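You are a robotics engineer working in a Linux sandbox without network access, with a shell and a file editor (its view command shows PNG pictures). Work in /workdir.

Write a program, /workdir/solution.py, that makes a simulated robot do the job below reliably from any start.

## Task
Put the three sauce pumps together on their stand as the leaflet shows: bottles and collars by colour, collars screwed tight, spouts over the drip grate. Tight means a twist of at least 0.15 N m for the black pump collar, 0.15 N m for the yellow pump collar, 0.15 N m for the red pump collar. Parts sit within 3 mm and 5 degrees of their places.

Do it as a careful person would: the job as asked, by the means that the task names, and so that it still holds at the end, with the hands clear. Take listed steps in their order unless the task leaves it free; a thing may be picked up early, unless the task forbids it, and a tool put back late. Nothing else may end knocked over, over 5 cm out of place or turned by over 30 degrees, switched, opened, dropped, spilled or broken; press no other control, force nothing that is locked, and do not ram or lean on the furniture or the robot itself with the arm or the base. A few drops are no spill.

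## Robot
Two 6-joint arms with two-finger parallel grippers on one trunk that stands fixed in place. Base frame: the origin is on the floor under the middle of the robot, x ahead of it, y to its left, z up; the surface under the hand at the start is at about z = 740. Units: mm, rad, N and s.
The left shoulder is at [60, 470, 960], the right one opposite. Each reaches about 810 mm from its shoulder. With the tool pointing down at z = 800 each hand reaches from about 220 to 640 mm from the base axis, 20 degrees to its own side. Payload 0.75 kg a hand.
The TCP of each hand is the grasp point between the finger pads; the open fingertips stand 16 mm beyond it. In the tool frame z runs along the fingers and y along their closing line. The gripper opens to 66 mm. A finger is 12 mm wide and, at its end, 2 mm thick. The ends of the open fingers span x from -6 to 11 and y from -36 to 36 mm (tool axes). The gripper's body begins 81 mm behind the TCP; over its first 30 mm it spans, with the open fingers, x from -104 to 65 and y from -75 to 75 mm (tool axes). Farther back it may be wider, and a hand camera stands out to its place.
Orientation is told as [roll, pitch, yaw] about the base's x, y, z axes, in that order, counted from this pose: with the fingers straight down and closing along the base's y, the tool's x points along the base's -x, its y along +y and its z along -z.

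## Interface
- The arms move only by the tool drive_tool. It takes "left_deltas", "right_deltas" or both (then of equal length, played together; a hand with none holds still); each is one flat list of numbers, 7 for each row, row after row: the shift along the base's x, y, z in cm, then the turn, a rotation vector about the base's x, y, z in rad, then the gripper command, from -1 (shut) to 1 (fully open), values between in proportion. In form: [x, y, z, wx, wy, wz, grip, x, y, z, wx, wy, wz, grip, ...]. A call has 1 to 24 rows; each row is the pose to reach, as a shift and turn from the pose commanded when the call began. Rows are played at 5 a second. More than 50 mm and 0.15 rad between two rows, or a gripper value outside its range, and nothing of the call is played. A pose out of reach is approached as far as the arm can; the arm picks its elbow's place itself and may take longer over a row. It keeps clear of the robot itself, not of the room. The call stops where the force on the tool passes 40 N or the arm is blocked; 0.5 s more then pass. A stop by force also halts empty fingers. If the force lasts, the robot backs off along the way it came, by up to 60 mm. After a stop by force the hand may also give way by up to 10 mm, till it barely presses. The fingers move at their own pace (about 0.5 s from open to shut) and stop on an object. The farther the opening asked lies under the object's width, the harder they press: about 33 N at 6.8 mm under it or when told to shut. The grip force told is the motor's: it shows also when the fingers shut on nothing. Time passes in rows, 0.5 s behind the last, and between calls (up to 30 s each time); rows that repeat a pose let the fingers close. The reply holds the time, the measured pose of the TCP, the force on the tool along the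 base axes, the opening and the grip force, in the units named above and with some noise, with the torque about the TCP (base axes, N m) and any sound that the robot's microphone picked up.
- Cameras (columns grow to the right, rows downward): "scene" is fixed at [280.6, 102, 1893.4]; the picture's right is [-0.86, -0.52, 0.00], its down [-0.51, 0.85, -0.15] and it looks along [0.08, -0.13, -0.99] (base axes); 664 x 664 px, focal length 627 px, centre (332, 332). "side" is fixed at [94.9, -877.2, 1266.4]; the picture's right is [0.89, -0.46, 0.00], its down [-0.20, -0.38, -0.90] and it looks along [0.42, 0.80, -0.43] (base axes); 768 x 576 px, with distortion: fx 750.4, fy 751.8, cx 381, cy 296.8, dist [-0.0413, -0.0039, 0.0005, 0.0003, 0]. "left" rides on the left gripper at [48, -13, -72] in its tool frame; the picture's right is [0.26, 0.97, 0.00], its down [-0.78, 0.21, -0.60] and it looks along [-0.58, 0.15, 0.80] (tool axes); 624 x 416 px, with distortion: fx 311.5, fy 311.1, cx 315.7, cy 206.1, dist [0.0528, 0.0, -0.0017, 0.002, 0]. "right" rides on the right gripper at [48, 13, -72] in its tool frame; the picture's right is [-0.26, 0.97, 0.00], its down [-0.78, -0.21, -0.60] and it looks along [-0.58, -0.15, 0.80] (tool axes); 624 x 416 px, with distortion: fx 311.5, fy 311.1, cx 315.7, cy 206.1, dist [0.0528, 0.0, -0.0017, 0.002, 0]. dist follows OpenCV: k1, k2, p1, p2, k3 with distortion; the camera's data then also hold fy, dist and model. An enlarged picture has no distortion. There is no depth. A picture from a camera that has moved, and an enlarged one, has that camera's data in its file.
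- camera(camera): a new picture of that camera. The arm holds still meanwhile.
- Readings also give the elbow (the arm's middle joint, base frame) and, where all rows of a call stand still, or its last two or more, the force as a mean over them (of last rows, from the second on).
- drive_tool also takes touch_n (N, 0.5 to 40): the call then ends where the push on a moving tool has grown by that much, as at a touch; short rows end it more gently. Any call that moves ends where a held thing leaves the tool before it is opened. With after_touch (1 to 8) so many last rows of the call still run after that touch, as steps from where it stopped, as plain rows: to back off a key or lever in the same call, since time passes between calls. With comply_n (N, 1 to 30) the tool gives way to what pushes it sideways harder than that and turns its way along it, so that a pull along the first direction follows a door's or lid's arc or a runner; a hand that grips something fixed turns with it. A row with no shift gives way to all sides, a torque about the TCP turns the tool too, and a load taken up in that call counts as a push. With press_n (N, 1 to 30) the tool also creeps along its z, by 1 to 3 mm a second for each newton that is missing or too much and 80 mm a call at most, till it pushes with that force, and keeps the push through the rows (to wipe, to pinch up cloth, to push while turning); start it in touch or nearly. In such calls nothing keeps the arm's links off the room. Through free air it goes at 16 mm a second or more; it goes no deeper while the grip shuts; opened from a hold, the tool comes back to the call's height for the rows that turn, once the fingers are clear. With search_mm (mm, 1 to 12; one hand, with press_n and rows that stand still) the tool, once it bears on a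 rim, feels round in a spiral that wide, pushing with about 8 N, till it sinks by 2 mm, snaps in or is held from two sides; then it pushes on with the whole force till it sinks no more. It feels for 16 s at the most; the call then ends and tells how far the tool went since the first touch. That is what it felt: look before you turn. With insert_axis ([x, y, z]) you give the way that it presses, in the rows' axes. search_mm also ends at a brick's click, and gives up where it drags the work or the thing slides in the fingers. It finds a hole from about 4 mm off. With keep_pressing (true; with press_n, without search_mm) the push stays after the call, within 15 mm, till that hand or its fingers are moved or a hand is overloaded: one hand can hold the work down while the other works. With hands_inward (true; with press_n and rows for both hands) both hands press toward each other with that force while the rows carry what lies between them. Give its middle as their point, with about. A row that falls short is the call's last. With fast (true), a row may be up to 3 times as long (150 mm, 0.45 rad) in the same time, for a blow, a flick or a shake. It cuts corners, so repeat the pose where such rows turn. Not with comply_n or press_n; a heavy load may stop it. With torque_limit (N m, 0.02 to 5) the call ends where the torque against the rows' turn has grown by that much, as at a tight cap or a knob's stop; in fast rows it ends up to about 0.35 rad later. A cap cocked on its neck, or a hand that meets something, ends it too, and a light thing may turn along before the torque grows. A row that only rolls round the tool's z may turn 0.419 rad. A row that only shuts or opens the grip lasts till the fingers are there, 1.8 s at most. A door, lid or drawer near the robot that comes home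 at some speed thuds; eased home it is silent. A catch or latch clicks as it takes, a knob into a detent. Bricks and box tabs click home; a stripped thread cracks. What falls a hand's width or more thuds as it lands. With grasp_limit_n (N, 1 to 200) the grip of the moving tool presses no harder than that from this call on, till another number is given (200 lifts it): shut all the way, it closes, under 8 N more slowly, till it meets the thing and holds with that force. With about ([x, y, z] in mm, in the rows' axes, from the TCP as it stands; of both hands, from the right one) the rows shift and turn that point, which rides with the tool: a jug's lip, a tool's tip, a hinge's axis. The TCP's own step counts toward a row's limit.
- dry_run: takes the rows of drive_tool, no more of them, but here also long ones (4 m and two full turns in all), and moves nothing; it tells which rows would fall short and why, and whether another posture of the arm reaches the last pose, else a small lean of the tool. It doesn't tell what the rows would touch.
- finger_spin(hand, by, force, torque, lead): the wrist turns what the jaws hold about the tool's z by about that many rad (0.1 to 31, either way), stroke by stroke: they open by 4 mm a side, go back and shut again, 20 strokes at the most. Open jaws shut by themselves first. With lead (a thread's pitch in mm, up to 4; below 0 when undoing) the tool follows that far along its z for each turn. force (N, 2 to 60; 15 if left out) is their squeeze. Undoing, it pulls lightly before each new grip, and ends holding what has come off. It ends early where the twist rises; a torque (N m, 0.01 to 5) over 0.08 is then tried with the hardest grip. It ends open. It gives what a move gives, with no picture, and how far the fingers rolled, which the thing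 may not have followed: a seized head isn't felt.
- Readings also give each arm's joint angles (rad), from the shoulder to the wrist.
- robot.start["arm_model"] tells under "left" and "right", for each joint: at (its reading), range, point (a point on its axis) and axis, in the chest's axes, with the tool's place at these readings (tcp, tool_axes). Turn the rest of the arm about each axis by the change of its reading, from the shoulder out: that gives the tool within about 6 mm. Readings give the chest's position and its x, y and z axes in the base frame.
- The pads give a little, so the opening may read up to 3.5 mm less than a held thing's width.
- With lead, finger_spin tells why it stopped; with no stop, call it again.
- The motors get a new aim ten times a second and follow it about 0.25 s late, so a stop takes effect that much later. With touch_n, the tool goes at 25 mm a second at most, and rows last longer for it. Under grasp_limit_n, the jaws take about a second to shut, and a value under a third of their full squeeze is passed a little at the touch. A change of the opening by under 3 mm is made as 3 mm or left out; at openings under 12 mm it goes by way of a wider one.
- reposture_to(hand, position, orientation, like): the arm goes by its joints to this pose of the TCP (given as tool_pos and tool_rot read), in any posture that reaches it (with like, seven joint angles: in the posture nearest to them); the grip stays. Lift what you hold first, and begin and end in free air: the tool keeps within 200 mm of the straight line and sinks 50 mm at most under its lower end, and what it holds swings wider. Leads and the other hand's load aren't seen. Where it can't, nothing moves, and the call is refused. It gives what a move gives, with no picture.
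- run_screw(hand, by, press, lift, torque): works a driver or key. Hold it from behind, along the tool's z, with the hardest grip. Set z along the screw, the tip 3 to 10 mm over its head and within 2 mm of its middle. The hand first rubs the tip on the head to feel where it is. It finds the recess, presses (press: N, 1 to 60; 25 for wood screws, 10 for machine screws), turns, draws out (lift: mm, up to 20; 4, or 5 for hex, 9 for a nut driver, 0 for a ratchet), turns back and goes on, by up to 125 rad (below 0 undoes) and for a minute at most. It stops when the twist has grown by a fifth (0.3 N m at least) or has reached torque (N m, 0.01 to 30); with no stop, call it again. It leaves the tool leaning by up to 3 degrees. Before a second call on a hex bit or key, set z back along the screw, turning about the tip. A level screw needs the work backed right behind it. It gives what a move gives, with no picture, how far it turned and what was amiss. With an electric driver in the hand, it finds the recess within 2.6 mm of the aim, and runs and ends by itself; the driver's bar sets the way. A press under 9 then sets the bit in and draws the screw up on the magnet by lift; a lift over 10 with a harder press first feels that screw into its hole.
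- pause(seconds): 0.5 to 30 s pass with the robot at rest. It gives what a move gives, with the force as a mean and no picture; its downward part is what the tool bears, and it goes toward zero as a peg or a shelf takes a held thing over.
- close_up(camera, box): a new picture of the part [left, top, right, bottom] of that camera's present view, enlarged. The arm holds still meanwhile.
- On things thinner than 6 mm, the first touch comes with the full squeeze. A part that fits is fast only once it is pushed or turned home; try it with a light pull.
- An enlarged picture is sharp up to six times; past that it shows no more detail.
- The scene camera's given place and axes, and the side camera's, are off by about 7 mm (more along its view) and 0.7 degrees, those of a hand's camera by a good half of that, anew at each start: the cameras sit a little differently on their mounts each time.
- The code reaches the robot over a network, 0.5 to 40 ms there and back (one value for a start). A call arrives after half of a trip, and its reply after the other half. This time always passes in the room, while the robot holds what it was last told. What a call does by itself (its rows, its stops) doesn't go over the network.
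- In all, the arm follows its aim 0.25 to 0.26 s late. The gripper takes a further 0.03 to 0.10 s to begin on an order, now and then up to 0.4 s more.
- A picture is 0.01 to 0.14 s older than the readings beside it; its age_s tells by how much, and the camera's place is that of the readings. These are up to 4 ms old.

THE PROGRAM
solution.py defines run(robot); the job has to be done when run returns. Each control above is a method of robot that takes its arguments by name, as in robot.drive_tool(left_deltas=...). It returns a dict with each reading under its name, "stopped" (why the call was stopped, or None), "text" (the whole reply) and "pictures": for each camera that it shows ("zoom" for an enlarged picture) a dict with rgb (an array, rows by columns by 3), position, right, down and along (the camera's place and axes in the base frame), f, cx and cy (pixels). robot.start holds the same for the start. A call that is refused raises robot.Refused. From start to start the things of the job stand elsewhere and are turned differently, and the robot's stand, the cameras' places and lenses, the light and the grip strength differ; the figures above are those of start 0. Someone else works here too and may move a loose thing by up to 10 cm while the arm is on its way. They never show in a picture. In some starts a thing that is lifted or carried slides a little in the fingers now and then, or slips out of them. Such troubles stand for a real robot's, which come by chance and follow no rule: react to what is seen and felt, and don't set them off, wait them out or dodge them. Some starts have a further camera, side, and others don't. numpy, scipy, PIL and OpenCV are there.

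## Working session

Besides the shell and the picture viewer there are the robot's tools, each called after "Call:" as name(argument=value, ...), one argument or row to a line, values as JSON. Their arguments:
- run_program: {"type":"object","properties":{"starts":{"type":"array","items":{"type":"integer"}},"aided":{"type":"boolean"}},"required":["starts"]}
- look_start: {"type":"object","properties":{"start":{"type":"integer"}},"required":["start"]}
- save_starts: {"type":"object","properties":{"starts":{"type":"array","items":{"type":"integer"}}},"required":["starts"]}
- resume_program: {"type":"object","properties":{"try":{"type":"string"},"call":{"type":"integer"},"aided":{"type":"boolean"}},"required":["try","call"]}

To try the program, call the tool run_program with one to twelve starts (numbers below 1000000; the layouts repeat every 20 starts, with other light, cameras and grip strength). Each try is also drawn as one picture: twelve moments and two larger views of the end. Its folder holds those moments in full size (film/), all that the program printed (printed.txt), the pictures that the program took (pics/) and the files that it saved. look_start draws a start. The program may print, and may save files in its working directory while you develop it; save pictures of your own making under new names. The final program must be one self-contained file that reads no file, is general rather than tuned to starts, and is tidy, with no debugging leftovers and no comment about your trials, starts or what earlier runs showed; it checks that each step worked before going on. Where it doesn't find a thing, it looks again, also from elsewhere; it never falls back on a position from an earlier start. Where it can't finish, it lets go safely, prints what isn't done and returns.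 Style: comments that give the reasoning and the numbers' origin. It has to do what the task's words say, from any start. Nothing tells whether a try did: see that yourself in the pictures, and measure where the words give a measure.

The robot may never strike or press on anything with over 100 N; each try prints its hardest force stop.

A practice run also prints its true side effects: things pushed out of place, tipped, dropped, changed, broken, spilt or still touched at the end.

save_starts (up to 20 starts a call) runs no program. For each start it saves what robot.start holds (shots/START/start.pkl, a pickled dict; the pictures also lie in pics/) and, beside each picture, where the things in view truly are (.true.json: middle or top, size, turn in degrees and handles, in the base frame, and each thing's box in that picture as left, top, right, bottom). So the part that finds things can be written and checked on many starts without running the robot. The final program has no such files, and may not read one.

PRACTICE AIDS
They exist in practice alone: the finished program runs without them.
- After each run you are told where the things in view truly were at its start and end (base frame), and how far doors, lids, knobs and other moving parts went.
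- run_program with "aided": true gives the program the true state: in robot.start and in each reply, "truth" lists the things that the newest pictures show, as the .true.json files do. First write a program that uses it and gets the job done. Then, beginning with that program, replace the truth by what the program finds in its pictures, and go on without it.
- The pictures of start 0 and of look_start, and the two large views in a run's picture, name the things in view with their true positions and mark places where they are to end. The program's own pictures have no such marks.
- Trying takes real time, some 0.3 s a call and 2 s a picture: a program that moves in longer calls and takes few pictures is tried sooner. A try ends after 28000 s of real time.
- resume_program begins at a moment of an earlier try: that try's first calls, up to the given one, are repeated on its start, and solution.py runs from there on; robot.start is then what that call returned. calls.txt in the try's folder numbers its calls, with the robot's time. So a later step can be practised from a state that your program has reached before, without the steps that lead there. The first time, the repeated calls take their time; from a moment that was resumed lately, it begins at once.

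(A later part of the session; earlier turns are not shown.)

```bash
cd /workdir; cat src/f_world.py; cat src/d_arm.py
```

```text
# ---------------------------------------------------------------------------
# What lies where, as the scene camera shows it
# ---------------------------------------------------------------------------

# Rectangles of the table (lowest and highest x, y). A thing is first sought on the side on which
# it is laid out, or near where it was last seen, and then everywhere.
EVERYWHERE = np.array([[220.0, -600.0], [860.0, 640.0]])
MIDDLE, LEFT, RIGHT = np.array([[[340, -140], [640, 200]], [[270, 60], [830, 580]], [[240, -520], [800, 40]]], float)
BARE = np.array([[20.0, -585.0], [520.0, 640.0]])  # where things may be set down, from the middle of the table's front edge
FLOOR = Shape([block((-200, 1), (-900, 900), (-1, 0))])  # what shows beyond the table's front edge


class Thing:
    def __init__(self, kind, tint, zone):
        self.kind, self.shape, self.zone = kind, kind.shape, zone
        self.colour = tint if kind in (BOTTLE, COLLAR) else None  # the pump that it is made for
        self.tint = "dull" if (kind, tint) == (COLLAR, "black") else tint
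        self.name = f"{tint} {kind.name}" if self.colour else kind.name
        self.T = None       # its pose; None while it is not found
        self.lost = False   # its pose is in doubt, and kept only to steer clear of
        self.guesses = []   # other poses that the picture would allow
        self.score = 0.0    # how well the scene camera's picture fits; 0 if the pose is not from there
        self.pump = None    # the colour of the pump that it is part of
        self.fitted = False
        self.done = False   # a fitted collar is yet to be screwed down, and a head to be turned
        self.turned = 0.0   # by how much it has been screwed

    @property
    def middle(self):
        return apply(self.T, self.shape.middle)

    def lose(self):
        """It is to be sought anew, first within the 10 cm or so that it may have been moved."""
        self.zone = np.clip(self.middle[:2] + [[-130], [130]], *EVERYWHERE)
        self.lost, self.fitted, self.done = True, False, False

    def loose_at(self, T):
        self.T, self.guesses, self.score, self.fitted, self.done = T, [T], 0.0, False, False


def levelled(kind, T):
    """A lying round thing's turn about its own axis is chosen so that its x is level."""
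    level = np.cross(Z, T[:3, 2])
    return T if kind.symmetry or norm(level) < 0.3 else pose(T[:3, 3], frame(T[:3, 2], level))


@contextlib.contextmanager
def supposing(thing, T):
    """For planning: as if a thing lay at T, or with None, were gone."""
    real, thing.T = thing.T, T
    try:
        yield
    finally:
        thing.T = real


class World:
    def __init__(self, scene, leaflet):
        self.scene = scene
        self.leaflet, self.stand = Thing(LEAFLET, "any", None), Thing(STAND, "any", MIDDLE)
        self.rack, self.board = Thing(RACK, "wood", RIGHT), Thing(BOARD, "wood", LEFT)
        self.leaflet.T = leaflet
        self.parts = [Thing(GUTTER, "black", LEFT), Thing(GRATE, "grey", LEFT),
                      *[Thing(kind, colour, LEFT) for kind in (BOTTLE, COLLAR) for colour in POCKETS],
                      *[Thing(kind, tint, RIGHT) for kind, tint in ((BARREL, "grey"), (HEAD, "any"), (SPRING, "any")) for _ in POCKETS]]
        self.things = [self.leaflet, self.stand, self.rack, self.board, *self.parts]
        self.view = None   # the table as the last survey showed it,
        self.stood = None  # and the stand's pose then
        self.front = None  # a pose on the table's front edge, with x onto the table
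        self.doubted = []  # kinds and places at which a close look has not found them

    def shapes(self, *but):
        return [(thing.shape, thing.T) for thing in self.things if thing.T is not None and thing not in but]

    def fitted(self, kind, pump=None):
        return next((part for part in self.parts if part.fitted and part.kind is kind and part.pump == pump), None)

    def seat(self, kind, pump):
        return self.stand.T @ pose([*POCKETS.get(pump, (0, GUTTER_Y)), kind.seat])

    def doubts(self, kind, point):
        return sum(each is kind and norm((place - point)[:2]) < 12 for each, place in self.doubted)

    def in_sight(self, point):
        surveyed = np.all((point[..., :2] > EVERYWHERE[0] + 25) & (point[..., :2] < EVERYWHERE[1] - 25), -1)
        return surveyed & self.scene.whole.inside(self.scene.whole.pixels(point), 45)

    def in_rack(self, T):
        """Whether a thing stands in one of the rack's holes, which go down to its board."""
        if self.rack.T is None or abs(T[2, 2]) < 0.98:
            return False
        holes = apply(self.rack.T, [(x, y, 0) for x, *_ in _rails for y in (-85, 0, 85)])
        return norm((holes - T[:3, 3])[:, :2], axis=1).min() < 9

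    def rested(self, thing, T, eye):
        """One picture does not tell the height: T slid along the line of sight to the lowest
        place where the thing is clear of the table and of what is fixed on it."""
        ray = apply(T, thing.shape.middle) - eye
        ray = ray / ray[2]
        T = shifted(T, ray * (TABLE - lowest(thing.shape, T)))
        if thing not in self.parts:
            return T
        if thing.kind in (BARREL, HEAD, SPRING) and self.in_rack(T):
            return shifted(T, ray * 8)
        fixed = self.shapes(self.leaflet, *[part for part in self.parts if not part.fitted])
        for lift in range(0, 170, 2):
            there = shifted(T, ray * lift)
            depth = -clearance([(thing.shape, there)], fixed, 0)
            # What cuts a little into a wall lies beside it, not on top of it.
            if depth < 1.2 or (depth < 4 and any(clearance([(thing.shape, shifted(there, 3 * way))], fixed, 0) > -1.2
                                                 for way in (X, Y, -X, -Y))):
                return there
        return T

    def judged(self, view, thing, T):
        """How well a pose explains the picture's edges and colours; 0.35 and more is good."""
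        part = view.around(apply(T, thing.shape.middle), thing.shape.radius + 8)
        off_colour = 1 - part.tinted(thing.tint, part.pixels(apply(T, thing.shape.core))).mean()
        if thing not in self.parts:  # what lies on a board covers up to half of it
            off_colour = max(2 * off_colour - 1, 0)
        return part.evidence(thing.shape, T, self.shapes(thing)) - 0.4 * off_colour

    def refined(self, view, thing, T):
        tilt = 0.001 if thing not in self.parts else 0.02 if thing.shape.radius > 100 else 0.18
        spread = freedom([2.5, 2.5, 0.01], [tilt, tilt, min(4 / thing.shape.radius, 0.6)])
        return self.rested(thing, fit(thing.shape, self.rested(thing, T, view.eye), [view], spread, self.shapes(thing)), view.eye)

    def find_front(self, view):
        """The table's front edge: the first straight line before the boards with a step in colour along
        most of its length. (The joints of the floor's tiles make stronger ones farther out.)"""
        boards = np.array([thing.T[:3, 3] for thing in (self.board, self.rack)])
        turns = heading(boards[0] - boards[1]) - np.pi / 2 + np.arange(-0.15, 0.15, 0.005)
        lines = np.array([[pose(boards.mean(0) - rz(a) @ X * out, rz(a)) for a in turns] for out in range(170, 260, 2)])
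        sides = block((-2.5, 2.5), np.arange(-440, 440, 10), [0]).reshape(2, -1, 3)
        u, v = np.clip(view.pixels([apply(T, sides) for T in np.concatenate(lines)]), 0, view.size - 1).astype(int).T
        colours = np.log(view.rgb[v, u] + 25.0)
        steps = np.percentile(norm(colours[:, 0] - colours[:, 1], axis=-1), 30, axis=0).reshape(len(lines), -1)
        first = np.argmax(steps.max(1) > min(0.17, steps.max() / 2))
        self.front = np.concatenate(lines[first:first + 4])[steps[first:first + 4].argmax()]

    def account(self, views):
        """Tell the views which edges belong to what has been found, or to the floor."""
        for view in views:
            view.known = self.shapes(self.leaflet, *self.parts)
            view.covered = self.shapes(self.stand, self.rack, self.board) + [(FLOOR, self.front)] * (self.front is not None) + view.blockers

    def spots(self, view, thing, zone, rests):
        """The likeliest places in a rectangle, best first."""
        counts = np.ceil((zone[1] - zone[0]) / (300 if thing.shape.radius > 60 else 200)).astype(int)
        cell, found = (zone[1] - zone[0]) / counts, []
        for index in np.ndindex(*counts):
            found += spot(view, thing.kind, thing.tint, rests, zone[0] + cell * np.add(index, 0.5), cell.max() / 2, 6)
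        return [T for _, T in sorted(found, key=lambda f: -f[0])]

    def fresh(self, view, thing, poses):
        """Those of the poses that are not on a thing found, a place doubted twice, or one just given."""
        places = []
        for T in poses:
            middle, core = apply(T, thing.shape.middle), apply(T, thing.shape.core)
            if thing not in self.parts and any(norm(middle - other[:3, 3]) < 150 for _, other in self.shapes(thing, *self.parts)):
                continue
            if self.doubts(thing.kind, middle) < 2 and all(norm((middle - place)[:2]) > 12 for place in places):
                beneath = view.on_plane(view.pixels(core), Z * (TABLE - 20))
                if hidden(beneath, view.eye, view.covered).mean() < 0.3:
                    places.append(middle)
                    yield T

    def find(self, views, things, zone, rests, enough):
        """Give these like things the best places in the zone, one after the other."""
        fine, rough = views[0], views[int(things[0].shape.radius > 60)]
        self.account(views)
        spots = self.spots(rough, things[0], zone, rests)
        for thing in things:
            kind = thing.kind
            guesses = [self.refined(fine, thing, T) for T in itertools.islice(self.fresh(fine, thing, spots), 3)]
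            scores = [self.judged(fine, thing, T) for T in guesses]
            if max(scores, default=0) < 0.6 * enough:
                return
            guesses, scores = [guesses[np.argmax(scores)]], [max(scores)]
            if thing in self.parts:
                # The place is sure sooner than the way it lies, so the other ways are tried there.
                ways = spot(rough, kind, thing.tint, [*kind.rests, *kind.odd_rests * int(scores[0] < 0.55)],
                            apply(guesses[0], kind.shape.middle)[:2], min(0.6 * kind.shape.radius + 4, 36), 1)
                guesses += [self.refined(fine, thing, T) for _, T in sorted(ways, key=lambda f: -f[0])[:5]]
                scores += [self.judged(fine, thing, T) for T in guesses[1:]]
            if max(scores) < enough:
                return
            thing.score, thing.guesses = max(scores), [guesses[k] for k in np.argsort(scores)[::-1] if scores[k] > 0.6 * max(scores)]
            thing.T = levelled(kind, thing.guesses[0])
            if self.front is None and self.board.T is not None and self.rack.T is not None:
                self.find_front(views[1])
            self.account(views)

    def seek(self, views, things):
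        for everywhere, odd, enough in ((False, False, 0.3), (False, True, 0.25), (True, False, 0.3), (True, True, 0.2)):
            for _, group in itertools.groupby(things, lambda thing: (thing.kind, thing.tint)):
                lost = [thing for thing in group if thing.T is None]
                if lost:
                    zones, kind = np.vstack([thing.zone for thing in lost]), lost[0].kind
                    self.find(views, lost, EVERYWHERE if everywhere else np.array([zones.min(0), zones.max(0)]),
                              [*kind.rests, *kind.odd_rests * odd], enough if kind.odd_rests else 0.2)

    def low_middle(self, thing):
        """A wrong way of lying makes the scene camera put a thing too high; this is halfway down from there."""
        eye = self.scene.whole.eye
        return thing.middle - (eye - thing.middle) / (eye - thing.middle)[2] * (lowest(thing.shape, thing.T) - TABLE) / 2

    def identify(self, thing, pictures, others):
        """How well, and in which pose, a loose thing fits close pictures from different sides. Besides
        the scene camera's guesses, all its ways of lying are tried in each picture. Lying flat on
        its support is the favoured explanation; any other must explain a seventh more."""
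        kind, shape, fits = thing.kind, thing.shape, []
        starts = [(T, self.scene.whole.eye) for T in thing.guesses]
        for picture in pictures:
            place = picture.on_plane(picture.pixels(self.low_middle(thing)), Z * (TABLE + shape.half.min() + 5))[:2]
            view = from_above([picture], place - shape.radius - 80, place + shape.radius + 80, 2.0 if shape.radius < 60 else 1.0)
            ways = sorted(spot(view, kind, "any", [*kind.rests, *kind.odd_rests], place, 20 + min(shape.radius / 2, 20), 1), key=lambda way: -way[0])
            starts += [(self.rested(thing, T, picture.eye), picture.eye) for _, T in ways[:5]]
        for guess, eye in starts:
            # A guess is least sure along the line of sight that it comes from.
            loose = looseness(kind, guess, 0, 4 if shape.radius > 100 else 6, 0.3)
            loose[:3, :3] = frame(apply(guess, shape.middle) - eye, X) * [3.5, 3.5, 6]
            flat = freedom([3.5, 3.5, 1.5], [0.003, 0.003, min(5 / shape.radius, 0.3)])
            for spread, favour in [(loose, 0.87), (flat, 1.0)][:1 + (np.abs(guess[2, :3]).max() > 0.999)]:
                score, T = matched(kind, guess, pictures, spread, others)
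                fits.append((favour * score, T, spread, favour))
        twins = [part.middle for part in self.parts if part.fitted and part.kind is kind]
        fits = [(f[0] * all(norm(apply(f[1], shape.middle) - twin) > 12 for twin in twins), *f[1:]) for f in fits]
        # The best few are fitted once more, with the edges that show in their new poses.
        for _, guess, spread, favour in sorted((f for f in fits if f[0] > 0), key=lambda f: -f[0])[:4]:
            score, T = matched(kind, guess, pictures, spread * 0.6, others)
            fits.append((favour * score, T, spread, favour))
        note("  identify", np.sort([f[0] for f in fits])[::-1][:8])
        return max(fits, key=lambda f: f[0])[:2]

    def tie(self, thing, T):
        """The shift that puts a pose, as a hand's camera found it, where the scene camera last showed
        the thing, and at rest; and how well it fits there."""
        spread = freedom([3, 3, 0.01], 0.001)
        there = self.rested(thing, fit(thing.shape, T, [self.view], spread, self.shapes(thing)), self.view.eye)
        return apply(there, thing.shape.middle) - apply(T, thing.shape.middle), self.judged(self.view, thing, there)

    def survey(self, pictures, but=()):
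        """Check that each thing is where it was, and seek those that are not."""
        views = [from_above(pictures, EVERYWHERE[0] - 30, EVERYWHERE[1] + 30, scale) for scale in (2.0, 1.0)]
        self.view = views[0]
< truncated lines 249-287 >
...nd the place of the hand's camera.
    What error is left is put down to the shoulder's place, and corrected at each close look."""

    def __init__(self, robot, hand):
        self.robot, self.hand = robot, hand
        self.base = self.base_at_stand = SHOULDER[hand]
        self.offsets = np.zeros(6)
        self.read(robot.start)
        self.lag = np.zeros(6)  # command minus reading, joint by joint,
        self.sure = 0           # and for how many more calls that may be trusted
        self.way = np.zeros(6)  # the side to which each joint's play is taken up
        self.opening = OPEN     # the opening asked for
        self.load = None        # the thing in the fingers,
        self.grasp = None       # the tool's pose in its frame,
        self.held = 0.0         # and the opening read on it
        self.lens = Picture.of(robot.start["pictures"][hand], told_pose(robot.start["pictures"][hand]))
        self.told_mount = inverse(forward(self.base, self.motors)) @ self.lens.T
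        self.mount = self.told_mount
        self.aim = np.zeros(6), np.eye(3)  # a posture, and the turn that its last picture needed

    def read(self, reply):
        """The tool's place is told more finely than the joints, so the two are merged."""
        hand = self.hand
        q = np.array(reply[hand + "_joint angles"], float)[[0, 1, 3, 4, 5, 6]] * MIRROR[hand]
        told = pose(reply[hand + "_tool_pos"], Rotation.from_euler("xyz", reply[hand + "_tool_rot"]).as_matrix() @ DOWN)
        self.motors = self.motors_for(told, q)
        self.width = reply[hand + "_width"]
        self.reply = reply

    def motors_for(self, told, q):
        weight = np.r_[[10.0] * 3, [1000.0] * 3]  # one over the steps of 0.1 mm and 1 mrad
        A = np.vstack([jacobian(q) * weight[:, None], 300 * np.eye(6)])
        b = np.r_[gap(forward(SHOULDER[self.hand], q), told) * weight, np.zeros(6)]
        return q + np.linalg.lstsq(A, b, rcond=None)[0]

    @property
    def q(self):
        return self.motors + self.offsets

    @property
    def tool(self):
        return forward(self.base, self.q)

    @property
    def carried(self):
        return self.tool @ inverse(self.grasp)

    def body(self, q=None, opening=None):
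        """The shapes and poses of the forearm, the gripper and its load."""
        forearm, tool = links(self.base, self.q if q is None else q)
        load = [(self.load.shape, tool @ inverse(self.grasp))] if self.load else []
        return [(ARM_TUBE, forearm), *gripper(tool, self.width if opening is None else opening), *load]

    def play(self, q):
        """By how much the command leads a joint that has moved backward and forward, as measured
        with small steps in many postures. The shoulder's share grows with the reach that it bears,
        and the wrist sags with the lever of the hand's weight, which acts 110 mm behind the TCP."""
        reach, levers = norm(apply(forward(0, q), Z * -100)[:2]), jacobian(q, Z * -110)[2] * [0, 0, 0, 1, 1, 0]
        return ([[-3, -5 - 0.081 * reach, -12.5, -2.5, -4, -2.5], [3, 5.5 - 0.0195 * reach, 0, 2.5, 1.5, 3]] + 0.08 * levers) / 1000

    def commands(self, path):
        """The motor commands that take the links through these joint vectors. A row that taking
        up the play would make too long (50 mm, 0.15 rad) is split."""
        lag, before, out = self.lag, self.q, [self.motors + self.lag]
        for q in path:
            back, ahead = self.play(q)
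            # A step of under 1.5 mrad does not call for all of the play to be taken up.
            share = np.clip(np.abs(q - before) / 0.0015, 0, 1) ** 2
            lag = lag + share * (np.where(q > before, ahead, back) - lag)
            command, before = q - self.offsets + lag, q
            step = gap(forward(0, out[-1]), forward(0, command))
            out += list(np.linspace(out[-1], command, 2 + int(max(norm(step[:3]) / 47, norm(step[3:]) / 0.14)))[1:])
        return out[1:]

    def rows(self, commands):
        start = forward(0, self.motors + self.lag)
        steps = [gap(start, forward(0, q)) for q in commands]
        return [float(v) for step in steps for v in (*step[:3] / 10, *step[3:], np.clip(2 * self.opening / OPEN - 1, -1, 1))]

    def played(self, reply, last_command):
        """Book a call. Where it ended early, the command rests about where the arm does."""
        self.read(reply)
        if reply["stopped"] or "out of reach" in reply["text"] or np.abs(last_command - self.motors).max() > 0.15:
            self.lag, self.sure = np.zeros(6), 0
        else:
            self.lag, self.sure = last_command - self.motors, max(self.sure - 1, 0)

    def make_sure(self):
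        """Rows count from the command, which no reading tells, and so their small errors add up.
        A move to a given pose fixes it. In free air only."""
        if not self.sure:
            command = self.motors + self.lag
            told = forward(SHOULDER[self.hand], command)
            with contextlib.suppress(self.robot.Refused):
                reply = self.robot.reposture_to(hand=self.hand, position=told[:3, 3].tolist(),
                                                orientation=Rotation.from_matrix(told[:3, :3] @ DOWN).as_euler("xyz").tolist(),
                                                like=np.insert(self.motors * MIRROR[self.hand], 2, 0).tolist())
                self.sure = 30
                note("  resync", self.hand, np.subtract(reply[self.hand + "_tool_pos"], self.reply[self.hand + "_tool_pos"]), self.lag * 1000)
                self.played(reply, command)

    def drive(self, commands, opening=None, **options):
        """Play motor commands in calls of up to 24 rows."""
        self.opening = self.opening if opening is None else opening
        for first in range(0, len(commands), 24):
            part = commands[first:first + 24]
            reply = self.robot.drive_tool(**{self.hand + "_deltas": self.rows(part)}, **options)
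            self.played(reply, part[-1])
            self.heed(reply)

    def heed(self, reply):
        if self.load and self.width < self.held - 2.5:
            self.held = self.width
            raise Trouble(f"the {self.load.name} has slipped: the fingers are at {self.width} mm")
        if reply["stopped"] or "out of reach" in reply["text"]:
            raise Trouble(reply["stopped"] or f"the {self.hand} arm fell short")

    def spaced(self, corners, pace=1.0):
        """Joint vectors along these corners, spaced for rows: at most 38 mm and 0.11 rad, which
        leaves room under the limits for the play to be taken up, and with shorter steps at both
        ends so that the soft arm does not swing."""
        dense = [self.q]
        for q in corners:
            dense += list(np.linspace(dense[-1], q, 2 + int(np.abs(q - dense[-1]).max() / 0.1))[1:])
        tools = [forward(0, q) for q in dense]
        length = [0.0]
        for i in range(1, len(dense)):
            step = gap(tools[i - 1], tools[i])
            length.append(length[-1] + 1e-9 + max(norm(step[:3]) / 38, norm(step[3:]) / 0.11,
                                                  np.abs(dense[i] - dense[i - 1]).max() / 0.22) / pace)
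        total = length[-1]
        if total < 0.4:
            return [dense[-1]]
        middle = np.linspace(0, total, 1 + int(np.ceil(total)))
        at = np.r_[middle[1] * 0.35, middle[1:-1], total - middle[1] * 0.35, total]
        return list(np.column_stack([np.interp(at, length, column) for column in np.transpose(dense)]))

    def follow(self, corners, pace=1.0, opening=None, **options):
        path = [self.q, *self.spaced(corners, pace)]
        self.way = np.sign(path[-1] - path[-2]) * (np.abs(path[-1] - path[-2]) > 0.001)
        self.drive(self.commands(path[1:]), opening, **options)

    def line(self, T, start=None):
        """Joint vectors along the straight way to T; None where the arm cannot follow it."""
        q = self.q if start is None else start
        origin = forward(self.base, q)
        step = gap(origin, T)
        count = 1 + int(max(norm(step[:3]) / 15, norm(step[3:]) / 0.1))
        path = []
        for i in range(1, count + 1):
            before, q = q, posture_near(self.base, nudged(origin, step * i / count), q)
            if not workable(q, -0.03) or np.abs(q - before).max() > 0.6:
                return None
            path.append(q)
        return path

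    def straight(self, T, pace=1.0, opening=None, **options):
        path = self.line(T)
        if path is None:
            raise Trouble(f"the {self.hand} arm cannot go straight to {np.round(T[:3, 3])}")
        self.follow(path, pace, opening, **options)

    def nudge(self, step, rows=1):
        """Move the command by a small step, leaving the play as it is taken up."""
        command = self.motors + self.lag
        self.drive(self.reached(0, [nudged(forward(0, command), step * k / rows) for k in range(1, rows + 1)], command))

    def wiggle(self, shifts, turns=0.0):
        """Go through these small shifts, and turns about the vertical, from where the tool is, a row for each."""
        tools = [nudged(self.tool, np.r_[shift, Z * turn]) for shift, turn in zip(shifts, np.broadcast_to(turns, len(shifts)))]
        self.way = np.zeros(6)
        self.drive(self.commands(self.reached(self.base, tools, self.q)))

    def reached(self, base, tools, like):
        path = posture_near(base, np.array(tools), like)
        if np.isnan(path).any():
            raise Trouble(f"the {self.hand} arm is at the end of its reach")
        return list(path)

    def relax(self):
        """Put the command in the middle of the play. The arm stays where it is; but at the play's
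        edge it would press on, and would sag by a centimetre as soon as it was shaken."""
        self.way = np.zeros(6)
        self.drive([self.motors + self.play(self.q).mean(0)])

    def rise(self, height):
        """Up by the shoulder alone, which the arm can do even at the end of its reach."""
        self.follow([self.q - np.eye(6)[1] * height / norm((self.tool[:3, 3] - self.base)[:2])], pace=0.4)

    def lift(self, height):
        if path := self.line(shifted(self.tool, Z * height)):
            self.follow(path, pace=0.4)
        else:
            self.rise(height)

    def roll(self, to):
        """Turn the last joint alone, for which a row may be 0.419 rad long."""
        command, by = self.motors + self.lag, to - self.q[5]
        self.drive([command + np.eye(6)[5] * a for a in np.linspace(0, by, 2 + int(abs(by) / 0.4))[1:]])

    @property
    def pressing(self):
        """How far (mm) the command leads the tool beyond the joints' play; each mm presses with about 2 N."""
        return jacobian(self.q)[:3] @ (self.lag - np.clip(self.lag, *self.play(self.q)))

    @property
    def borne(self):
        return self.reply[self.hand + "_wrist_force"][2]

    def inch(self, shift, point, way, stride):
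        """A small step of a point of the tool: this shift, and a stride along the way. Turning
        the shoulder or the elbow back jolts the tool, so the stride is varied to avoid that.
        A joint that must turn back has most of its play taken up first."""
        weight = np.r_[1, 1, 1, 100, 100, 100]
        J = jacobian(self.q, point) * weight[:, None]
        strides = stride * np.array([1, 1.3, 0.7, 1.6, 2])
        steps = (shift + np.outer(strides, np.r_[way, 0, 0, 0])) * weight @ np.linalg.solve(J.T @ J + 10 * np.eye(6), J.T).T
        turnings = (np.sign(steps) != self.way) & (np.abs(steps) * norm(J, axis=0) > 0.2)
        best = (turnings @ [0, 3, 1, 0, 0, 0]).argmin()
        step, turning, (back, ahead) = steps[best], turnings[best], self.play(self.q)
        change = step + turning * 0.85 * (np.where(step > 0, ahead, back) - self.lag)
        self.way = np.where(turning, np.sign(step), self.way)
        rows = 1 + int(norm(J @ change) / 12)
        self.drive(list(self.motors + self.lag + np.linspace(0, 1, rows + 1)[1:, None] * change))

    def close_in(self, T, point=(0, 0, 0), way=-Z, stride=2.5, touch=0.0):
        """Inch along a way till the tool is at T, steering a point of it onto the line that leads there.
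        Each call is carried out to about 0.4 mm, anew every time, so only part of a miss is corrected.
        It ends early where something holds the tool back, and tells how far was left to go. The play
        is uncertain by 4 mm, so that is heeded sooner in the last stretch (touch), where it is expected.
        Near its base the arm is stiff, and the force tells sooner; friction reads as up to 7 N of it."""
        limit = 7 + np.clip(self.pressing @ way, 0, 8)
        for step in range(60):
            miss = gap(self.tool @ pose(point), T @ pose(point))
            left = miss[:3] @ way
            TRACE.append(np.r_[-miss, self.q, self.lag, self.way, self.borne, self.pressing @ way])
            if left < 0.7 or self.pressing @ way > (3 if left < touch else limit) or (step and self.borne > 14):
                break
            aside, turn = miss[:3] - left * way, miss[3:] * np.clip(norm(miss[3:]) / 0.015, 0, 0.7)
            self.inch(np.r_[aside * np.clip(norm(aside) / 1.5, 0.5, 0.85), turn], point, way, min(left, stride))
        return left

    def grip(self, opening, **options):
        self.drive([self.motors + self.lag], opening, **options)

    def picture(self, centre=None, half=None):
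        """The hand camera's whole view, or an enlargement that shows half (mm) about a point."""
        self.lens.T = self.tool @ self.mount
        shot = self.robot.close_up(camera=self.hand, box=self.lens.box(centre, half))["pictures"]["zoom"]
        # The arm creeps a little between calls; the picture's own pose tells where it was.
        motors = self.motors_for(told_pose(shot) @ inverse(self.told_mount), self.motors)
        self.lag, self.motors = self.lag + self.motors - motors, motors
        picture = Picture.of(shot, self.tool @ self.mount, fingers(self.tool, self.width))
        picture.motors, picture.hand = motors, self.hand
        return picture


def follow_together(moves):
    """Both arms go through their joint vectors at once; moves maps each arm to its corners."""
    plans = {arm: arm.commands(arm.spaced(corners)) for arm, corners in moves.items()}
    count = max(map(len, plans.values())) + 1
    plans = {arm: plan + plan[-1:] * (count - len(plan)) for arm, plan in plans.items()}
    for first in range(0, count, 24):
        parts = {arm: plan[first:first + 24] for arm, plan in plans.items()}
        reply = next(iter(moves)).robot.drive_tool(**{arm.hand + "_deltas": arm.rows(part) for arm, part in parts.items()})
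        for arm, part in parts.items():
            arm.played(reply, part[-1])
        for arm in parts:
            arm.heed(reply)


def parked(hand):
    """Folded and turned outward, where the arm hides nothing on the table from the scene camera."""
    return np.array([1.3 * SIDE[hand], -0.4, 1.95, 0.0, 1.59, 0.0])
```

```bash
cd /workdir; cat src/h_handling.py; cat dev/devtools.py
```

```text
# ---------------------------------------------------------------------------
# Finding, taking and setting down loose things
# ---------------------------------------------------------------------------

def note(*words):
    pass


def show(name, pictures, shapes):
    pass


def checkpoint(job, name, **extra):
    pass


SPIN_REACH = 580.0  # from the shoulder's axis; the kinematics give 595 mm for a hand straight over a neck
ELBOW_ROOM = Shape([lathe((-1, 90), (1, 90))])


def untwisted(kind, T, like):
    """A round thing's pose, with the turn about its axis taken from another."""
    return T if kind.symmetry else pose(T[:3, 3], frame(T[:3, 2], like[:3, 0]))


class Handler:
    def __init__(self, robot):
        self.robot = robot
        self.arms = {hand: Arm(robot, hand) for hand in SIDE}
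        self.scene = SceneCamera(robot)
        self.world = self.planner = None

    def prepare(self):
        follow_together({arm: [parked(hand)] for hand, arm in self.arms.items()})
        calibration = Calibration(self.scene, self.arms)
        calibration.run()
        self.world = World(self.scene, calibration.leaflet())
        self.planner = Planner(self.world, self.arms)
        follow_together({arm: [parked(hand)] for hand, arm in self.arms.items()})

    def take_stock(self):
        """Find everything. The leaflet leaves the hands' heights open by a few mm; the stand's block settles them."""
        self.survey()
        for arm in self.arms.values():
            self.look_at(self.world.stand, [arm])
            arm.base_at_stand = arm.base

    def survey(self):
        self.planner.park(*self.arms.values())
        self.world.survey(self.scene.tiles(*EVERYWHERE), [arm.load for arm in self.arms.values()])
        note("survey", " ".join(f"{t.name}:{'-' if t.T is None else round(float(t.score), 2)}" for t in self.world.things[1:] if not t.fitted))

    def look_around(self, thing):
        """Seek a thing that the scene camera does not show with the hands' cameras, field by field."""
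        world, kind = self.world, thing.kind
        fields = [np.array([x, y, TABLE]) for x in (320, 520, 720) for y in range(-500, 600, 200)]
        for field in sorted(fields, key=lambda field: norm(field[:2] - thing.zone.mean(0))):
            arm = self.arms["left" if field[1] > 0 else "right"]
            q, _ = self.planner.viewpoint(arm, field + block((-70, 70), (-70, 70), [10]), 280, 0.3)
            if q is not None:
                self.planner.travel(arm, q)
                views = [from_above([picture], field[:2] - 230, field[:2] + 230, scale) for picture in [arm.picture(field, 140)] for scale in (2.0, 1.0)]
                world.find(views, [thing], field[:2] + [[-110], [110]], [*kind.rests, *kind.odd_rests], 0.33)
                note("look around", field, thing.T is not None and (thing.middle, thing.score))
                if thing.T is not None:
                    thing.score = 0.0
                    return
        world.doubted.clear()
        raise Trouble(f"no {thing.name} is in sight")

    def in_the_way(self, looker, *but):
        """All that may hide something from this hand's camera, except its own fingers."""
        loads = [arm.load for arm in self.arms.values()]
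        held = [(arm.load.shape, arm.carried) for arm in self.arms.values() if arm.load and arm.load not in but]
        return self.world.shapes(*loads, *but) + held + self.planner.other(looker).body()[:4]

    def registered(self, looker, hosts, mouth, point, half):
        """A picture, moved along with the arm that took it so that the hosts are where it shows
        them; None if it does not show them. The cameras point up to a degree off; that turn is
        kept for the next picture from nearly the same posture."""
        picture = looker.picture(point, half)
        q, R = looker.aim
        moved = min(np.abs(looker.q - q).max() / 0.3, 1) ** 0.5
        picture.move(turn_about(mouth, R if moved < 1 else np.eye(3)))
        for host in hosts:
            shape, others, first = host.kind.landmark, self.in_the_way(looker, host), host is hosts[0]
            if first:
                T = fit(shape, host.T, [picture], freedom(0.5 + 2.5 * moved, 0.002 + 0.01 * moved), others)
            else:
                T = polish(shape, host.T, [picture], freedom([0.5, 0.5, 0.2], 0.0005), others, (1.0, 0.7, 0.5, 0.4))
            score, M = picture.agreement(shape, T, others), host.T @ inverse(T)
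            note("  register", looker.hand, host.name, round(score, 2), apply(M, mouth) - mouth, rotvec(M[:3, :3]) * 57)
            if first and score < 0.25:
                show("unregistered", [picture], [(shape, T)])
                return None
            if score >= 0.25:
                picture.move(M)
                looker.base = looker.base + apply(M, mouth) - mouth
        looker.base_at_stand = looker.base
        looker.aim = looker.q, picture.T[:3, :3] @ (looker.tool @ looker.mount)[:3, :3].T
        return picture

    def miss(self, thing):
        self.world.doubted.append((thing.kind, thing.middle))
        thing.lose()
        raise Trouble(f"the {thing.name} is not where it was seen")

    def look_at(self, thing, arms):
        """Find how a loose thing lies by close pictures from two sides, or three if these leave doubt
        (for the stand, which lies flat, one does), all taken by the hand that has the best first view."""
        world, planner, shape = self.world, self.planner, thing.kind.landmark
        middle, pictures, score = world.low_middle(thing), [], 0.0
        marks = apply(thing.T, shape.core[:12]) + middle - thing.middle
        # What lies on a fitted bottle or on the stand is measured against that.
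        hosts = [host for host in (*[world.fitted(BOTTLE, pump) for pump in POCKETS], world.stand)
                 if host and host is not thing and clearance([(shape, thing.T)], [(host.shape, host.T)], 5, 0) < 5][:1]
        for slant in 0.55, 0.7, 0.2:
            sights = [unit(middle - picture.eye) for picture in pictures]
            q, _, arm = min([(*planner.viewpoint(arm, marks, 130 + shape.radius, slant, unlike=sights, but=thing), arm) for arm in arms],
                            key=lambda view: view[1])
            if q is None:
                raise Trouble(f"no hand can get a close look at the {thing.name}")
            planner.travel(arm, q)
            registered = hosts and self.registered(arm, hosts, middle, middle, max(shape.radius + 25, 65))
            pictures.append(registered or arm.picture(middle, shape.radius + 25))
            arms, others = [arm], world.shapes(thing) + planner.other(arm).body()
            if thing is world.stand:
                score, T = matched(STAND, thing.T, pictures, freedom([4, 4, 3], [0.003, 0.003, 0.03]), others)
            elif len(pictures) > 1:
                score, T = world.identify(thing, pictures, others)
            if score > 0.33:
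                break
        note("look", thing.name, arm.hand, len(pictures), round(score, 2), apply(T, shape.middle), T[:3, 2], gap(thing.T, T) * [1, 1, 1, 57, 57, 57])
        show("look", pictures, [(shape, T)])
        if score < 0.2:
            self.miss(thing)
        # The hand's frame is tied to the scene camera's here, so that what lies around is where the hand
        # expects it. Of a difference in height, more than half comes from the depth in the close views.
        off, thing.score = world.tie(thing, T) if thing.score else (np.zeros(3), 0.0)
        note("  tie", off, round(thing.score, 2), arm.base - SHOULDER[arm.hand])
        if thing.score < 0.25 or norm(off) > 11:  # then all that is known is that it is not sunk into its support
            sunk = (world.rested(thing, T, T[:3, 3] + 1e6 * Z) - T)[2, 3]
            off, thing.score = Z * sunk * (0 < sunk < 10 and not hosts), 0.0
        own = np.clip(arm.base + off * [1, 1, 1 if thing is world.stand else 0.4] - SHOULDER[arm.hand], -9, 9) + SHOULDER[arm.hand] - arm.base
        arm.base, T = arm.base + own, shifted(T, own * [1, 1, 0] + off * Z)
        for picture in pictures:
            picture.move(pose(own))
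        if thing is not world.stand:
            thing.T, thing.guesses = levelled(thing.kind, T), [T]
        return pictures

    def recheck(self, arm, thing, earlier):
        """A last look, from where the hand goes in: there it errs as it will at the grasp. The
        earlier pictures, if they are this hand's, add the depth."""
        kind, earlier = thing.kind, [picture for picture in earlier if picture.hand == arm.hand]
        picture = arm.picture(thing.middle, kind.shape.radius + 18)
        others = self.world.shapes(thing) + self.planner.other(arm).body()
        spread = looseness(kind, thing.T, [2, 2, 1.5] if earlier else [4, 4, 2], 1.0)
        score, T = matched(kind, thing.T, [picture], spread, others)
        if kind in LONG:
            score = min(score, picture.agreement(kind.token, T, others))
        note("recheck", thing.name, round(score, 2), gap(thing.T, T) * [1, 1, 1, 57, 57, 57])
        show("recheck", [picture], [(kind.landmark, T)])
        if score < 0.18:
            self.miss(thing)
        T = polish(kind.landmark, T, [picture, *earlier], spread, others, doubt=1.0)
        note("  both", gap(thing.T, T) * [1, 1, 1, 57, 57, 57])
        thing.T = untwisted(kind, T, thing.T)

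    def take(self, plan, pictures):
        arm, thing = plan.arm, plan.thing
        tool = thing.T @ plan.entry
        note("take", thing.name, arm.hand, "cost", round(plan.cost, 2), "tool", tool[:3, 3], tool[:3, 2], "grasp", plan.grasp[:3, 3], plan.opening, round(norm(gap(plan.entry, plan.grasp)[3:]), 2))
        arm.opening = plan.opening
        self.planner.travel(arm, posture(arm.base, backed(tool, APPROACH)))
        self.recheck(arm, thing, pictures)
        tool = thing.T @ plan.entry
        arm.straight(backed(tool, 14), pace=0.4)
        left = arm.close_in(tool, TIP, tool[:3, 2], stride=3)
        note("  miss", round(left, 1), gap(arm.tool, tool))
        if left > 4:
            self.draw_back(arm)
            thing.lose()
            raise Trouble(f"the fingers are held back {left:.0f} mm before the {thing.name}")
        if left > 0.7:  # fingertips that bear on something would drag as they close
            arm.nudge(np.r_[-(arm.pressing @ tool[:3, 2] + 1) * tool[:3, 2], 0, 0, 0])
        arm.grip(0)
        note("  width", arm.width, "of", plan.width)
        thing.score = 0.0
        # The pads give by 1 to 3.5 mm.
        if not max(plan.width - 3.6, EMPTY) < arm.width < plan.width + 2.5:
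            thing.lose()
            raise Trouble(f"the fingers shut to {arm.width} mm on the {thing.name}, not to {plan.width}")
        # Closing has drawn the thing into the middle between the fingers.
        off = inverse(tool) @ arm.tool
        arm.load, arm.grasp, arm.held = thing, plan.grasp @ shifted(off, -Y * off[1, 3]), arm.width

    def lift(self, arm):
        """Straight up, till what the hand holds is clear of what it lay in."""
        around = self.world.shapes(arm.load)
        arm.lift(next((h for h in APPROACH + 10 * np.arange(10)
                       if clearance([(arm.load.shape, shifted(arm.carried, Z * h))], around, 6) >= 6), APPROACH))

    def let_go(self, arm, sweep=False):
        """Open as wide as there is room, so that no finger drags the thing along, and draw back. In a sweep
        the thing, loose between the fingers, is first pushed to both sides, and drops off a rim that it rests on."""
        thing, width = arm.load, arm.width
        arm.relax()
        thing.loose_at(arm.carried)
        arm.load = None
        if sweep:
            arm.grip(min(width + 6, OPEN), grasp_limit_n=200)
            arm.wiggle(np.outer([3, 6, 6, 3, 0, -3, -6, -6, -3, 0, 0], unit(arm.tool[:3, 1] * [1, 1, 0])))
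        for opening in np.minimum(width + np.array([20, 15, 10]), OPEN):
            if all(self.planner.hand_fits(arm, backed(arm.tool, back), opening, self.world.shapes(thing)) for back in (0, 20, APPROACH)):
                break
        arm.grip(opening, grasp_limit_n=200)
        self.draw_back(arm)

    def draw_back(self, arm):
        if path := arm.line(backed(arm.tool, APPROACH)) or arm.line(backed(arm.tool, 20)):
            arm.follow(path, pace=0.4)

    def set_down(self, arm, target):
        """It may roll or tip over once it is let go, so it is found anew."""
        part = arm.load
        self.planner.travel(arm, posture(arm.base, shifted(target, Z * APPROACH) @ arm.grasp))
        arm.straight(shifted(target, Z * 10) @ arm.grasp, pace=0.4)
        arm.close_in(shifted(target, Z * -4) @ arm.grasp, stride=3, touch=6)
        self.let_go(arm)
        part.lose()
        self.survey()

    def put_aside(self, arm):
        """Set the load down on the table: flat if the hand can, else as it is held."""
        part = arm.load
        part.T = arm.carried
        for rests in part.kind.rests[:part.kind.flat], [part.T[2, :3]]:
            stops, costs = self.planner.stops(part, rests)
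            target = self.planner.best_target(arm, stops, APPROACH, costs)
            if target is not None:
                return self.set_down(arm, target)
        raise Trouble(f"the {part.name} cannot be set down as it is held")

    def regrasp(self, part, targets=None, lift=0, keep_out=(), pictures=None):
        """Lay a part down elsewhere; or first, the one that is in the hand's way."""
        pictures = pictures or self.look_at(part, self.arms.values())
        plan = self.planner.plan_by_table(part, targets, lift, keep_out)
        if plan is None:
            other = self.planner.hindrance(part, keep_out)
            note("hindrance", other.name)
            pictures = self.look_at(other, self.arms.values())
            plan = self.planner.plan_by_table(other, None, 0, [*keep_out, (ELBOW_ROOM, pose(part.middle))])
        if plan is None:
            raise Trouble(f"the {part.name} is hemmed in")
        self.take(plan, pictures)
        self.lift(plan.arm)
        self.set_down(plan.arm, plan.target)
        self.planner.detours += targets is not None

    # -- the stand -----------------------------------------------------------

    def reach_to_necks(self, T):
        necks = apply(T, [(*at, 0) for at in POCKETS.values()])
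        return np.min([norm((necks - arm.base)[:, :2], axis=1) for arm in self.arms.values()], 0).max()

    def corridor(self, T):
        start = self.world.stand.T
        return [(STAND.shape, nudged(start, gap(start, T) * share)) for share in np.linspace(0.2, 1, 5)]

    def left_reaches(self, T, tilt):
        """Whether the hand on whose side the gutter and the grate lie reaches their place at this tilt or less."""
        grasps = GUTTER.grasps()[0]
        tools = T @ pose([0, GUTTER_Y, PLATE]) @ grasps[grasps[:, 2, 2] < -np.cos(tilt)]
        return workable(posture(self.arms["left"].base, tools), 0.12).any()

    def stand_place(self, final):
        """Where to draw the stand, and the parts that lie in its way; None if it can stay. In its final
        place each neck must come under a hand that points straight down, for only so can a collar be spun.
        Before that it matters more that the left hand can put the gutter in. The nearer, the less
        turned and the easier to reach, the better."""
        world, here, places = self.world, self.world.stand.T, []
        too_far, one_handed = (np.inf, 0) if final else (2.5, 6)
        options = [((too_far if self.reach_to_necks(here) > SPIN_REACH else 0) + one_handed * (not self.left_reaches(here, 0.55)), None, [])]
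        if options[0][0] == 0:
            return None, []
        for dx, dy, turn in itertools.product(np.arange(0, -250, -10), np.arange(-150, 151, 10), np.arange(-0.3, 0.31, 0.1)):
            T = nudged(here, [dx, dy, 0, 0, 0, turn])
            reach, overhang = self.reach_to_necks(T), -apply(inverse(world.front) @ T, STAND.shape.corners)[:, 0].min()
            cost = too_far + 0.5 if reach > SPIN_REACH - 8 else max(reach - 555, 0) / 25
            if cost < np.inf and overhang < 40:
                cost += np.hypot(dx, dy) / 100 + 3 * abs(turn) + max(overhang, 0) / 10 + (one_handed + 1) * (not self.left_reaches(T, 0.4))
                places.append((cost, T))
        # A part is to be passed at 12 mm; or if it is nearer already, at a little more than now.
        rooms = {part: 2 + clearance([(part.shape, part.T)], [(STAND.shape, here)], 10, 0)
                 for part in world.parts if part.T is not None and not part.fitted}
        for cost, T in sorted(places, key=lambda place: place[0]):
            if len(options) < 60 and clearance([(STAND.shape, shifted(T, Z))], world.shapes(world.stand, *world.parts), 8, 0) >= 8:
                blockers = [part for part, room in rooms.items() if clearance([(part.shape, part.T)], self.corridor(T), room, 0) < room]
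                options.append((cost + 1.5 * len(blockers) + self.planner.whim(T[:2, 3] / 40), T, blockers))
        cost, T, blockers = min(options, key=lambda option: option[0])
        if cost == np.inf:
            raise Trouble("there is no room for the stand within the hands' reach")
        return T, blockers

    def place_stand(self, final):
        for _ in range(12):
            T, blockers = self.stand_place(final)
            if T is None:
                return
            note("stand to", T[:3, 3], gap(self.world.stand.T, T), self.reach_to_necks(T), [b.name for b in blockers])
            if blockers:
                self.regrasp(blockers[self.planner.mishaps % len(blockers)], keep_out=self.corridor(T))
            else:
                self.draw_stand(T)
        raise Trouble("the stand does not come near enough")

    def draw_stand(self, T):
        """The stand is too heavy to lift, but slides when it is drawn by a wall between its pockets.
        A hand that has to lie flat to reach it may bring it only part of the way."""
        stand, shares = self.world.stand, np.array([1, 0.75, 0.5, 0.3])
        legs = np.array([nudged(stand.T, gap(stand.T, T) * share) for share in shares])
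        plan = self.planner.plan(stand, legs, extra=2 * (shares < 1) + 2 * (1 - shares))
        if plan is None:
            raise Trouble("no hand can draw the stand nearer")
        arm = plan.arm
        self.take(plan, self.look_at(stand, [arm]))
        goal = pose([*plan.target[:2, 3], arm.carried[2, 3]], plan.target[:3, :3]) @ arm.grasp
        arm.straight(goal, pace=0.3)
        for _ in range(3):  # the soft arm stays behind its command by what it takes to draw the stand
            if norm(gap(arm.tool, goal)[:2]) > 4:
                arm.nudge(gap(arm.tool, goal) * [1, 1, 0, 0, 0, 0.5], rows=3)
        note("  drawn", gap(arm.tool, goal))
        self.let_go(arm)
        stand.lose()
        self.survey()
        note("stand at", stand.T[:3, 3], heading(stand.T[:3, 0]), self.reach_to_necks(stand.T))


# ---- dev only ----
import pickle, time, os, sys
class Rec:
    """Wraps the robot: logs calls, times and truth."""
    def __init__(self, robot):
        self._r=robot; self.start=robot.start; self.Refused=robot.Refused; self.n=0; self.log=open('trace.txt','a'); self.t=robot.start.get('t',0); self.truth=robot.start.get('truth')
    def __getattr__(self,name):
        f=getattr(self._r,name)
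        def call(**kw):
            self.n+=1
            r=f(**kw)
            self.t=r.get('t',self.t)
            if r.get('truth'): self.truth=r['truth']
            extra=[l for l in r['text'].split('\n') if not l.startswith(('left_','right_','t:','chest','left joints allow','right joints allow'))]
            opts={k:(v if not k.endswith('deltas') else len(v)//7) for k,v in kw.items() if k not in('box','like','orientation')}
            hs=[h for h in SIDE if h+'_deltas' in kw or kw.get('hand')==h]
            st=' '.join(f"{h[0]}:{r[h+'_tool_pos']} F{r[h+'_wrist_force']} w{r[h+'_width']}" for h in hs if h+'_tool_pos' in r)
            self.log.write(f"#{self.n} t{self.t} {name} {opts} {st} {r['stopped'] or ''} {extra if name not in ('camera','close_up') else ''}\n"); self.log.flush()
            return r
        return call
def plain(o):
    if isinstance(o,Picture): return {'__pic__':{k:plain(v) for k,v in o.__dict__.items() if k in ('T','focal','centre','rgb','size','motors','tool','hand','width','hands')}}
    if isinstance(o,dict): return {k:plain(v) for k,v in o.items()}
    if isinstance(o,(list,tuple)): return [plain(v) for v in o]
    return o
def unplain(o):
    if isinstance(o,dict) and '__pic__' in o:
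        p=Picture.__new__(Picture); p.__dict__.update(o['__pic__']); p.blockers=[]; p.stripes={}; p.known=[]; p.covered=[]; p.white=None
        if hasattr(p,'K'): p.focal=p.K[0,0]; p.centre=p.K[:2,2]-.5+(.5*p.focal/311.5 if hasattr(p,'hand') else 0)
        if hasattr(p,'tool'): p.blockers=fingers(p.tool,p.width)
        return p
    if isinstance(o,dict): return {k:unplain(v) for k,v in o.items()}
    if isinstance(o,list): return [unplain(v) for v in o]
    return o
def save(name,obj):
    pickle.dump(plain(obj),open(name+'.pkl','wb'))
def load(f): return unplain(pickle.load(open(f,'rb')))
def cal_state(scene,arms): return dict(scene=scene.whole.T,**{h:(a.offsets,a.mount,a.told_mount) for h,a in arms.items()})
np.set_printoptions(precision=2,suppress=True,linewidth=170)

_log=None; _shown=0; _robot=None
def note(*words):
    global _log
    if _log is None: _log=open('log.txt','a')
    print(f"[{_robot.n if _robot else 0} t{_robot.t if _robot else 0:.0f} c{time.process_time():.0f}]",*words,file=_log,flush=True)
def drawn(P,items,count=900):
    im=np.uint8(255*(P.rgb/255)**.8)
    for k,(s,T) in enumerate(items):
        pts,_=P.outline(s,T,[o for j,o in enumerate(items) if j!=k],count if k==0 else count//2)
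        for u in P.pixels(pts): im[int(np.clip(round(u[1]),0,im.shape[0]-1)),int(np.clip(round(u[0]),0,im.shape[1]-1))]=(0,255,0) if k==0 else (0,200,255)
    return im
def show(name,pictures,shapes):
    global _shown
    _shown+=1; os.makedirs('show',exist_ok=True); tag=f'show/{_robot.n if _robot else 0:04d}_{name}'
    cv2.imwrite(tag+'.jpg',np.hstack([drawn(P,shapes) for P in pictures])[:,:,::-1],[cv2.IMWRITE_JPEG_QUALITY,90])
    pickle.dump(dict(pics=[(cv2.imencode('.png',P.rgb)[1],P.focal,P.centre,P.T,[(ALLSHAPES.index(s),T) for s,T in P.blockers]) for P in pictures],
                     shapes=[(ALLSHAPES.index(s),T) for s,T in shapes if s in ALLSHAPES],
                     world=[(ALLSHAPES.index(s),T) for s,T in _robot.job.world.shapes()] if _robot else []),open(tag+'.pkl','wb'))
KINDS=[STAND,GUTTER,GRATE,BOTTLE,BARREL,SPRING,COLLAR,HEAD,BOARD,RACK,LEAFLET]
ALLSHAPES=[k.shape for k in KINDS]+FINGERS+[PALM,ARM_TUBE]+[k.landmark for k in KINDS]+[FLANGE]
def unshow(f):
    d=pickle.load(open(f,'rb')); g=lambda l:[(ALLSHAPES[i],T) for i,T in l]
    return [Picture(cv2.imdecode(b,1),f,c,T,g(bl)) for b,f,c,T,bl in d['pics']],g(d['shapes']),g(d['world'])
def checkpoint(job,name,**extra):
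    w=job.world; os.makedirs('state',exist_ok=True)
    arms={h:{k:(w.things.index(v) if isinstance(v,Thing) else v) for k,v in a.__dict__.items() if k not in('robot','lens','reply')} for h,a in job.arms.items()}
    things=[{k:(bool(v) if k=='view' else v) for k,v in t.__dict__.items() if k not in('kind','shape')} for t in w.things]
    lens={h:(a.lens.focal,a.lens.centre,a.lens.size) for h,a in job.arms.items()}
    W=job.scene.whole
    pickle.dump(dict(arms=arms,things=things,lens=lens,front=w.front,scene=(W.focal,W.centre,W.size,W.T),extra=extra,truth=_robot.truth),open(f'state/{_robot.n:04d}_{name}.pkl','wb'))
    note('CHECKPOINT',name,_robot.n)
def restore(robot,f):
    d=pickle.load(open(f,'rb')); job=Job.__new__(Job); job.robot=robot
    blank=lambda f,c,size,T: Picture(np.zeros((size[1],size[0],3),np.uint8),f,c,T)
    job.scene=SceneCamera.__new__(SceneCamera); job.scene.robot=robot; job.scene.whole=blank(*d['scene'])
    job.world=w=World(job.scene,d['things'][0]['T']); w.front=d['front']; w.stood=d['things'][1]['T']
    for t,s in zip(w.things,d['things']):
        t.__dict__.update({k:v for k,v in s.items() if k!='tint'})
        if 'turned' not in s:
            t.done=t.fitted and (t.kind is not HEAD or s.get('done',False))
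            if not s.get('view'): t.score=0
    job.arms={}
    for h,s in d['arms'].items():
        a=job.arms[h]=Arm.__new__(Arm); a.__dict__.update(s); a.robot=robot; a.sure=s.get('sure',False); a.way=s.get('way',np.zeros(6)); a.held=s.get('held',0.0); a.lens=blank(*d['lens'][h],np.eye(4))
        a.load=None if a.load is None else w.things[a.load]
    job.planner=Planner(w,job.arms)
    return job,d['extra']
def begin(robot,state=None):
    global _robot
    _robot=robot=Rec(robot)
    if state:
        robot.n=int(os.path.basename(state)[:4]); job,extra=restore(robot,state)
    else: job,extra=Job(robot),{}
    robot.job=job
    return job,extra

_note=note
def verdict(job):
    r=job.robot.camera(camera='scene')
    if r.get('truth'): pickle.dump(r['truth'],open('end.pkl','wb'))
def note(*words):
    if words and words[0]=='TROUBLE':
        import traceback
        if not isinstance(words[2],Trouble): words+=(traceback.format_exc(),)
        else: words+=([f.name for f in traceback.extract_tb(words[2].__traceback__)][1:],)
    if words and words[0] in('sight','check') and _robot and _robot.truth:
        w=_robot.job.world; t={}
        S=[i for i in _robot.truth if i['name']=='sauce stand']
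        key=words[1].split()[-1]
        if S: _robot.S=S[0]
        S=getattr(_robot,'S',None)
        if S:
            near=[i for i in _robot.truth if key in i['name'] and norm(np.subtract(i['centre'],S['centre'])[:2])<150]
            words+=('TRUE',[(np.round(rz(-rad(S['yaw']))@(np.subtract(i['centre'],[*S['centre'][:2],740])),1).tolist(),i['yaw']-S['yaw'],i['tilt']) for i in near],)
    _note(*words)
```

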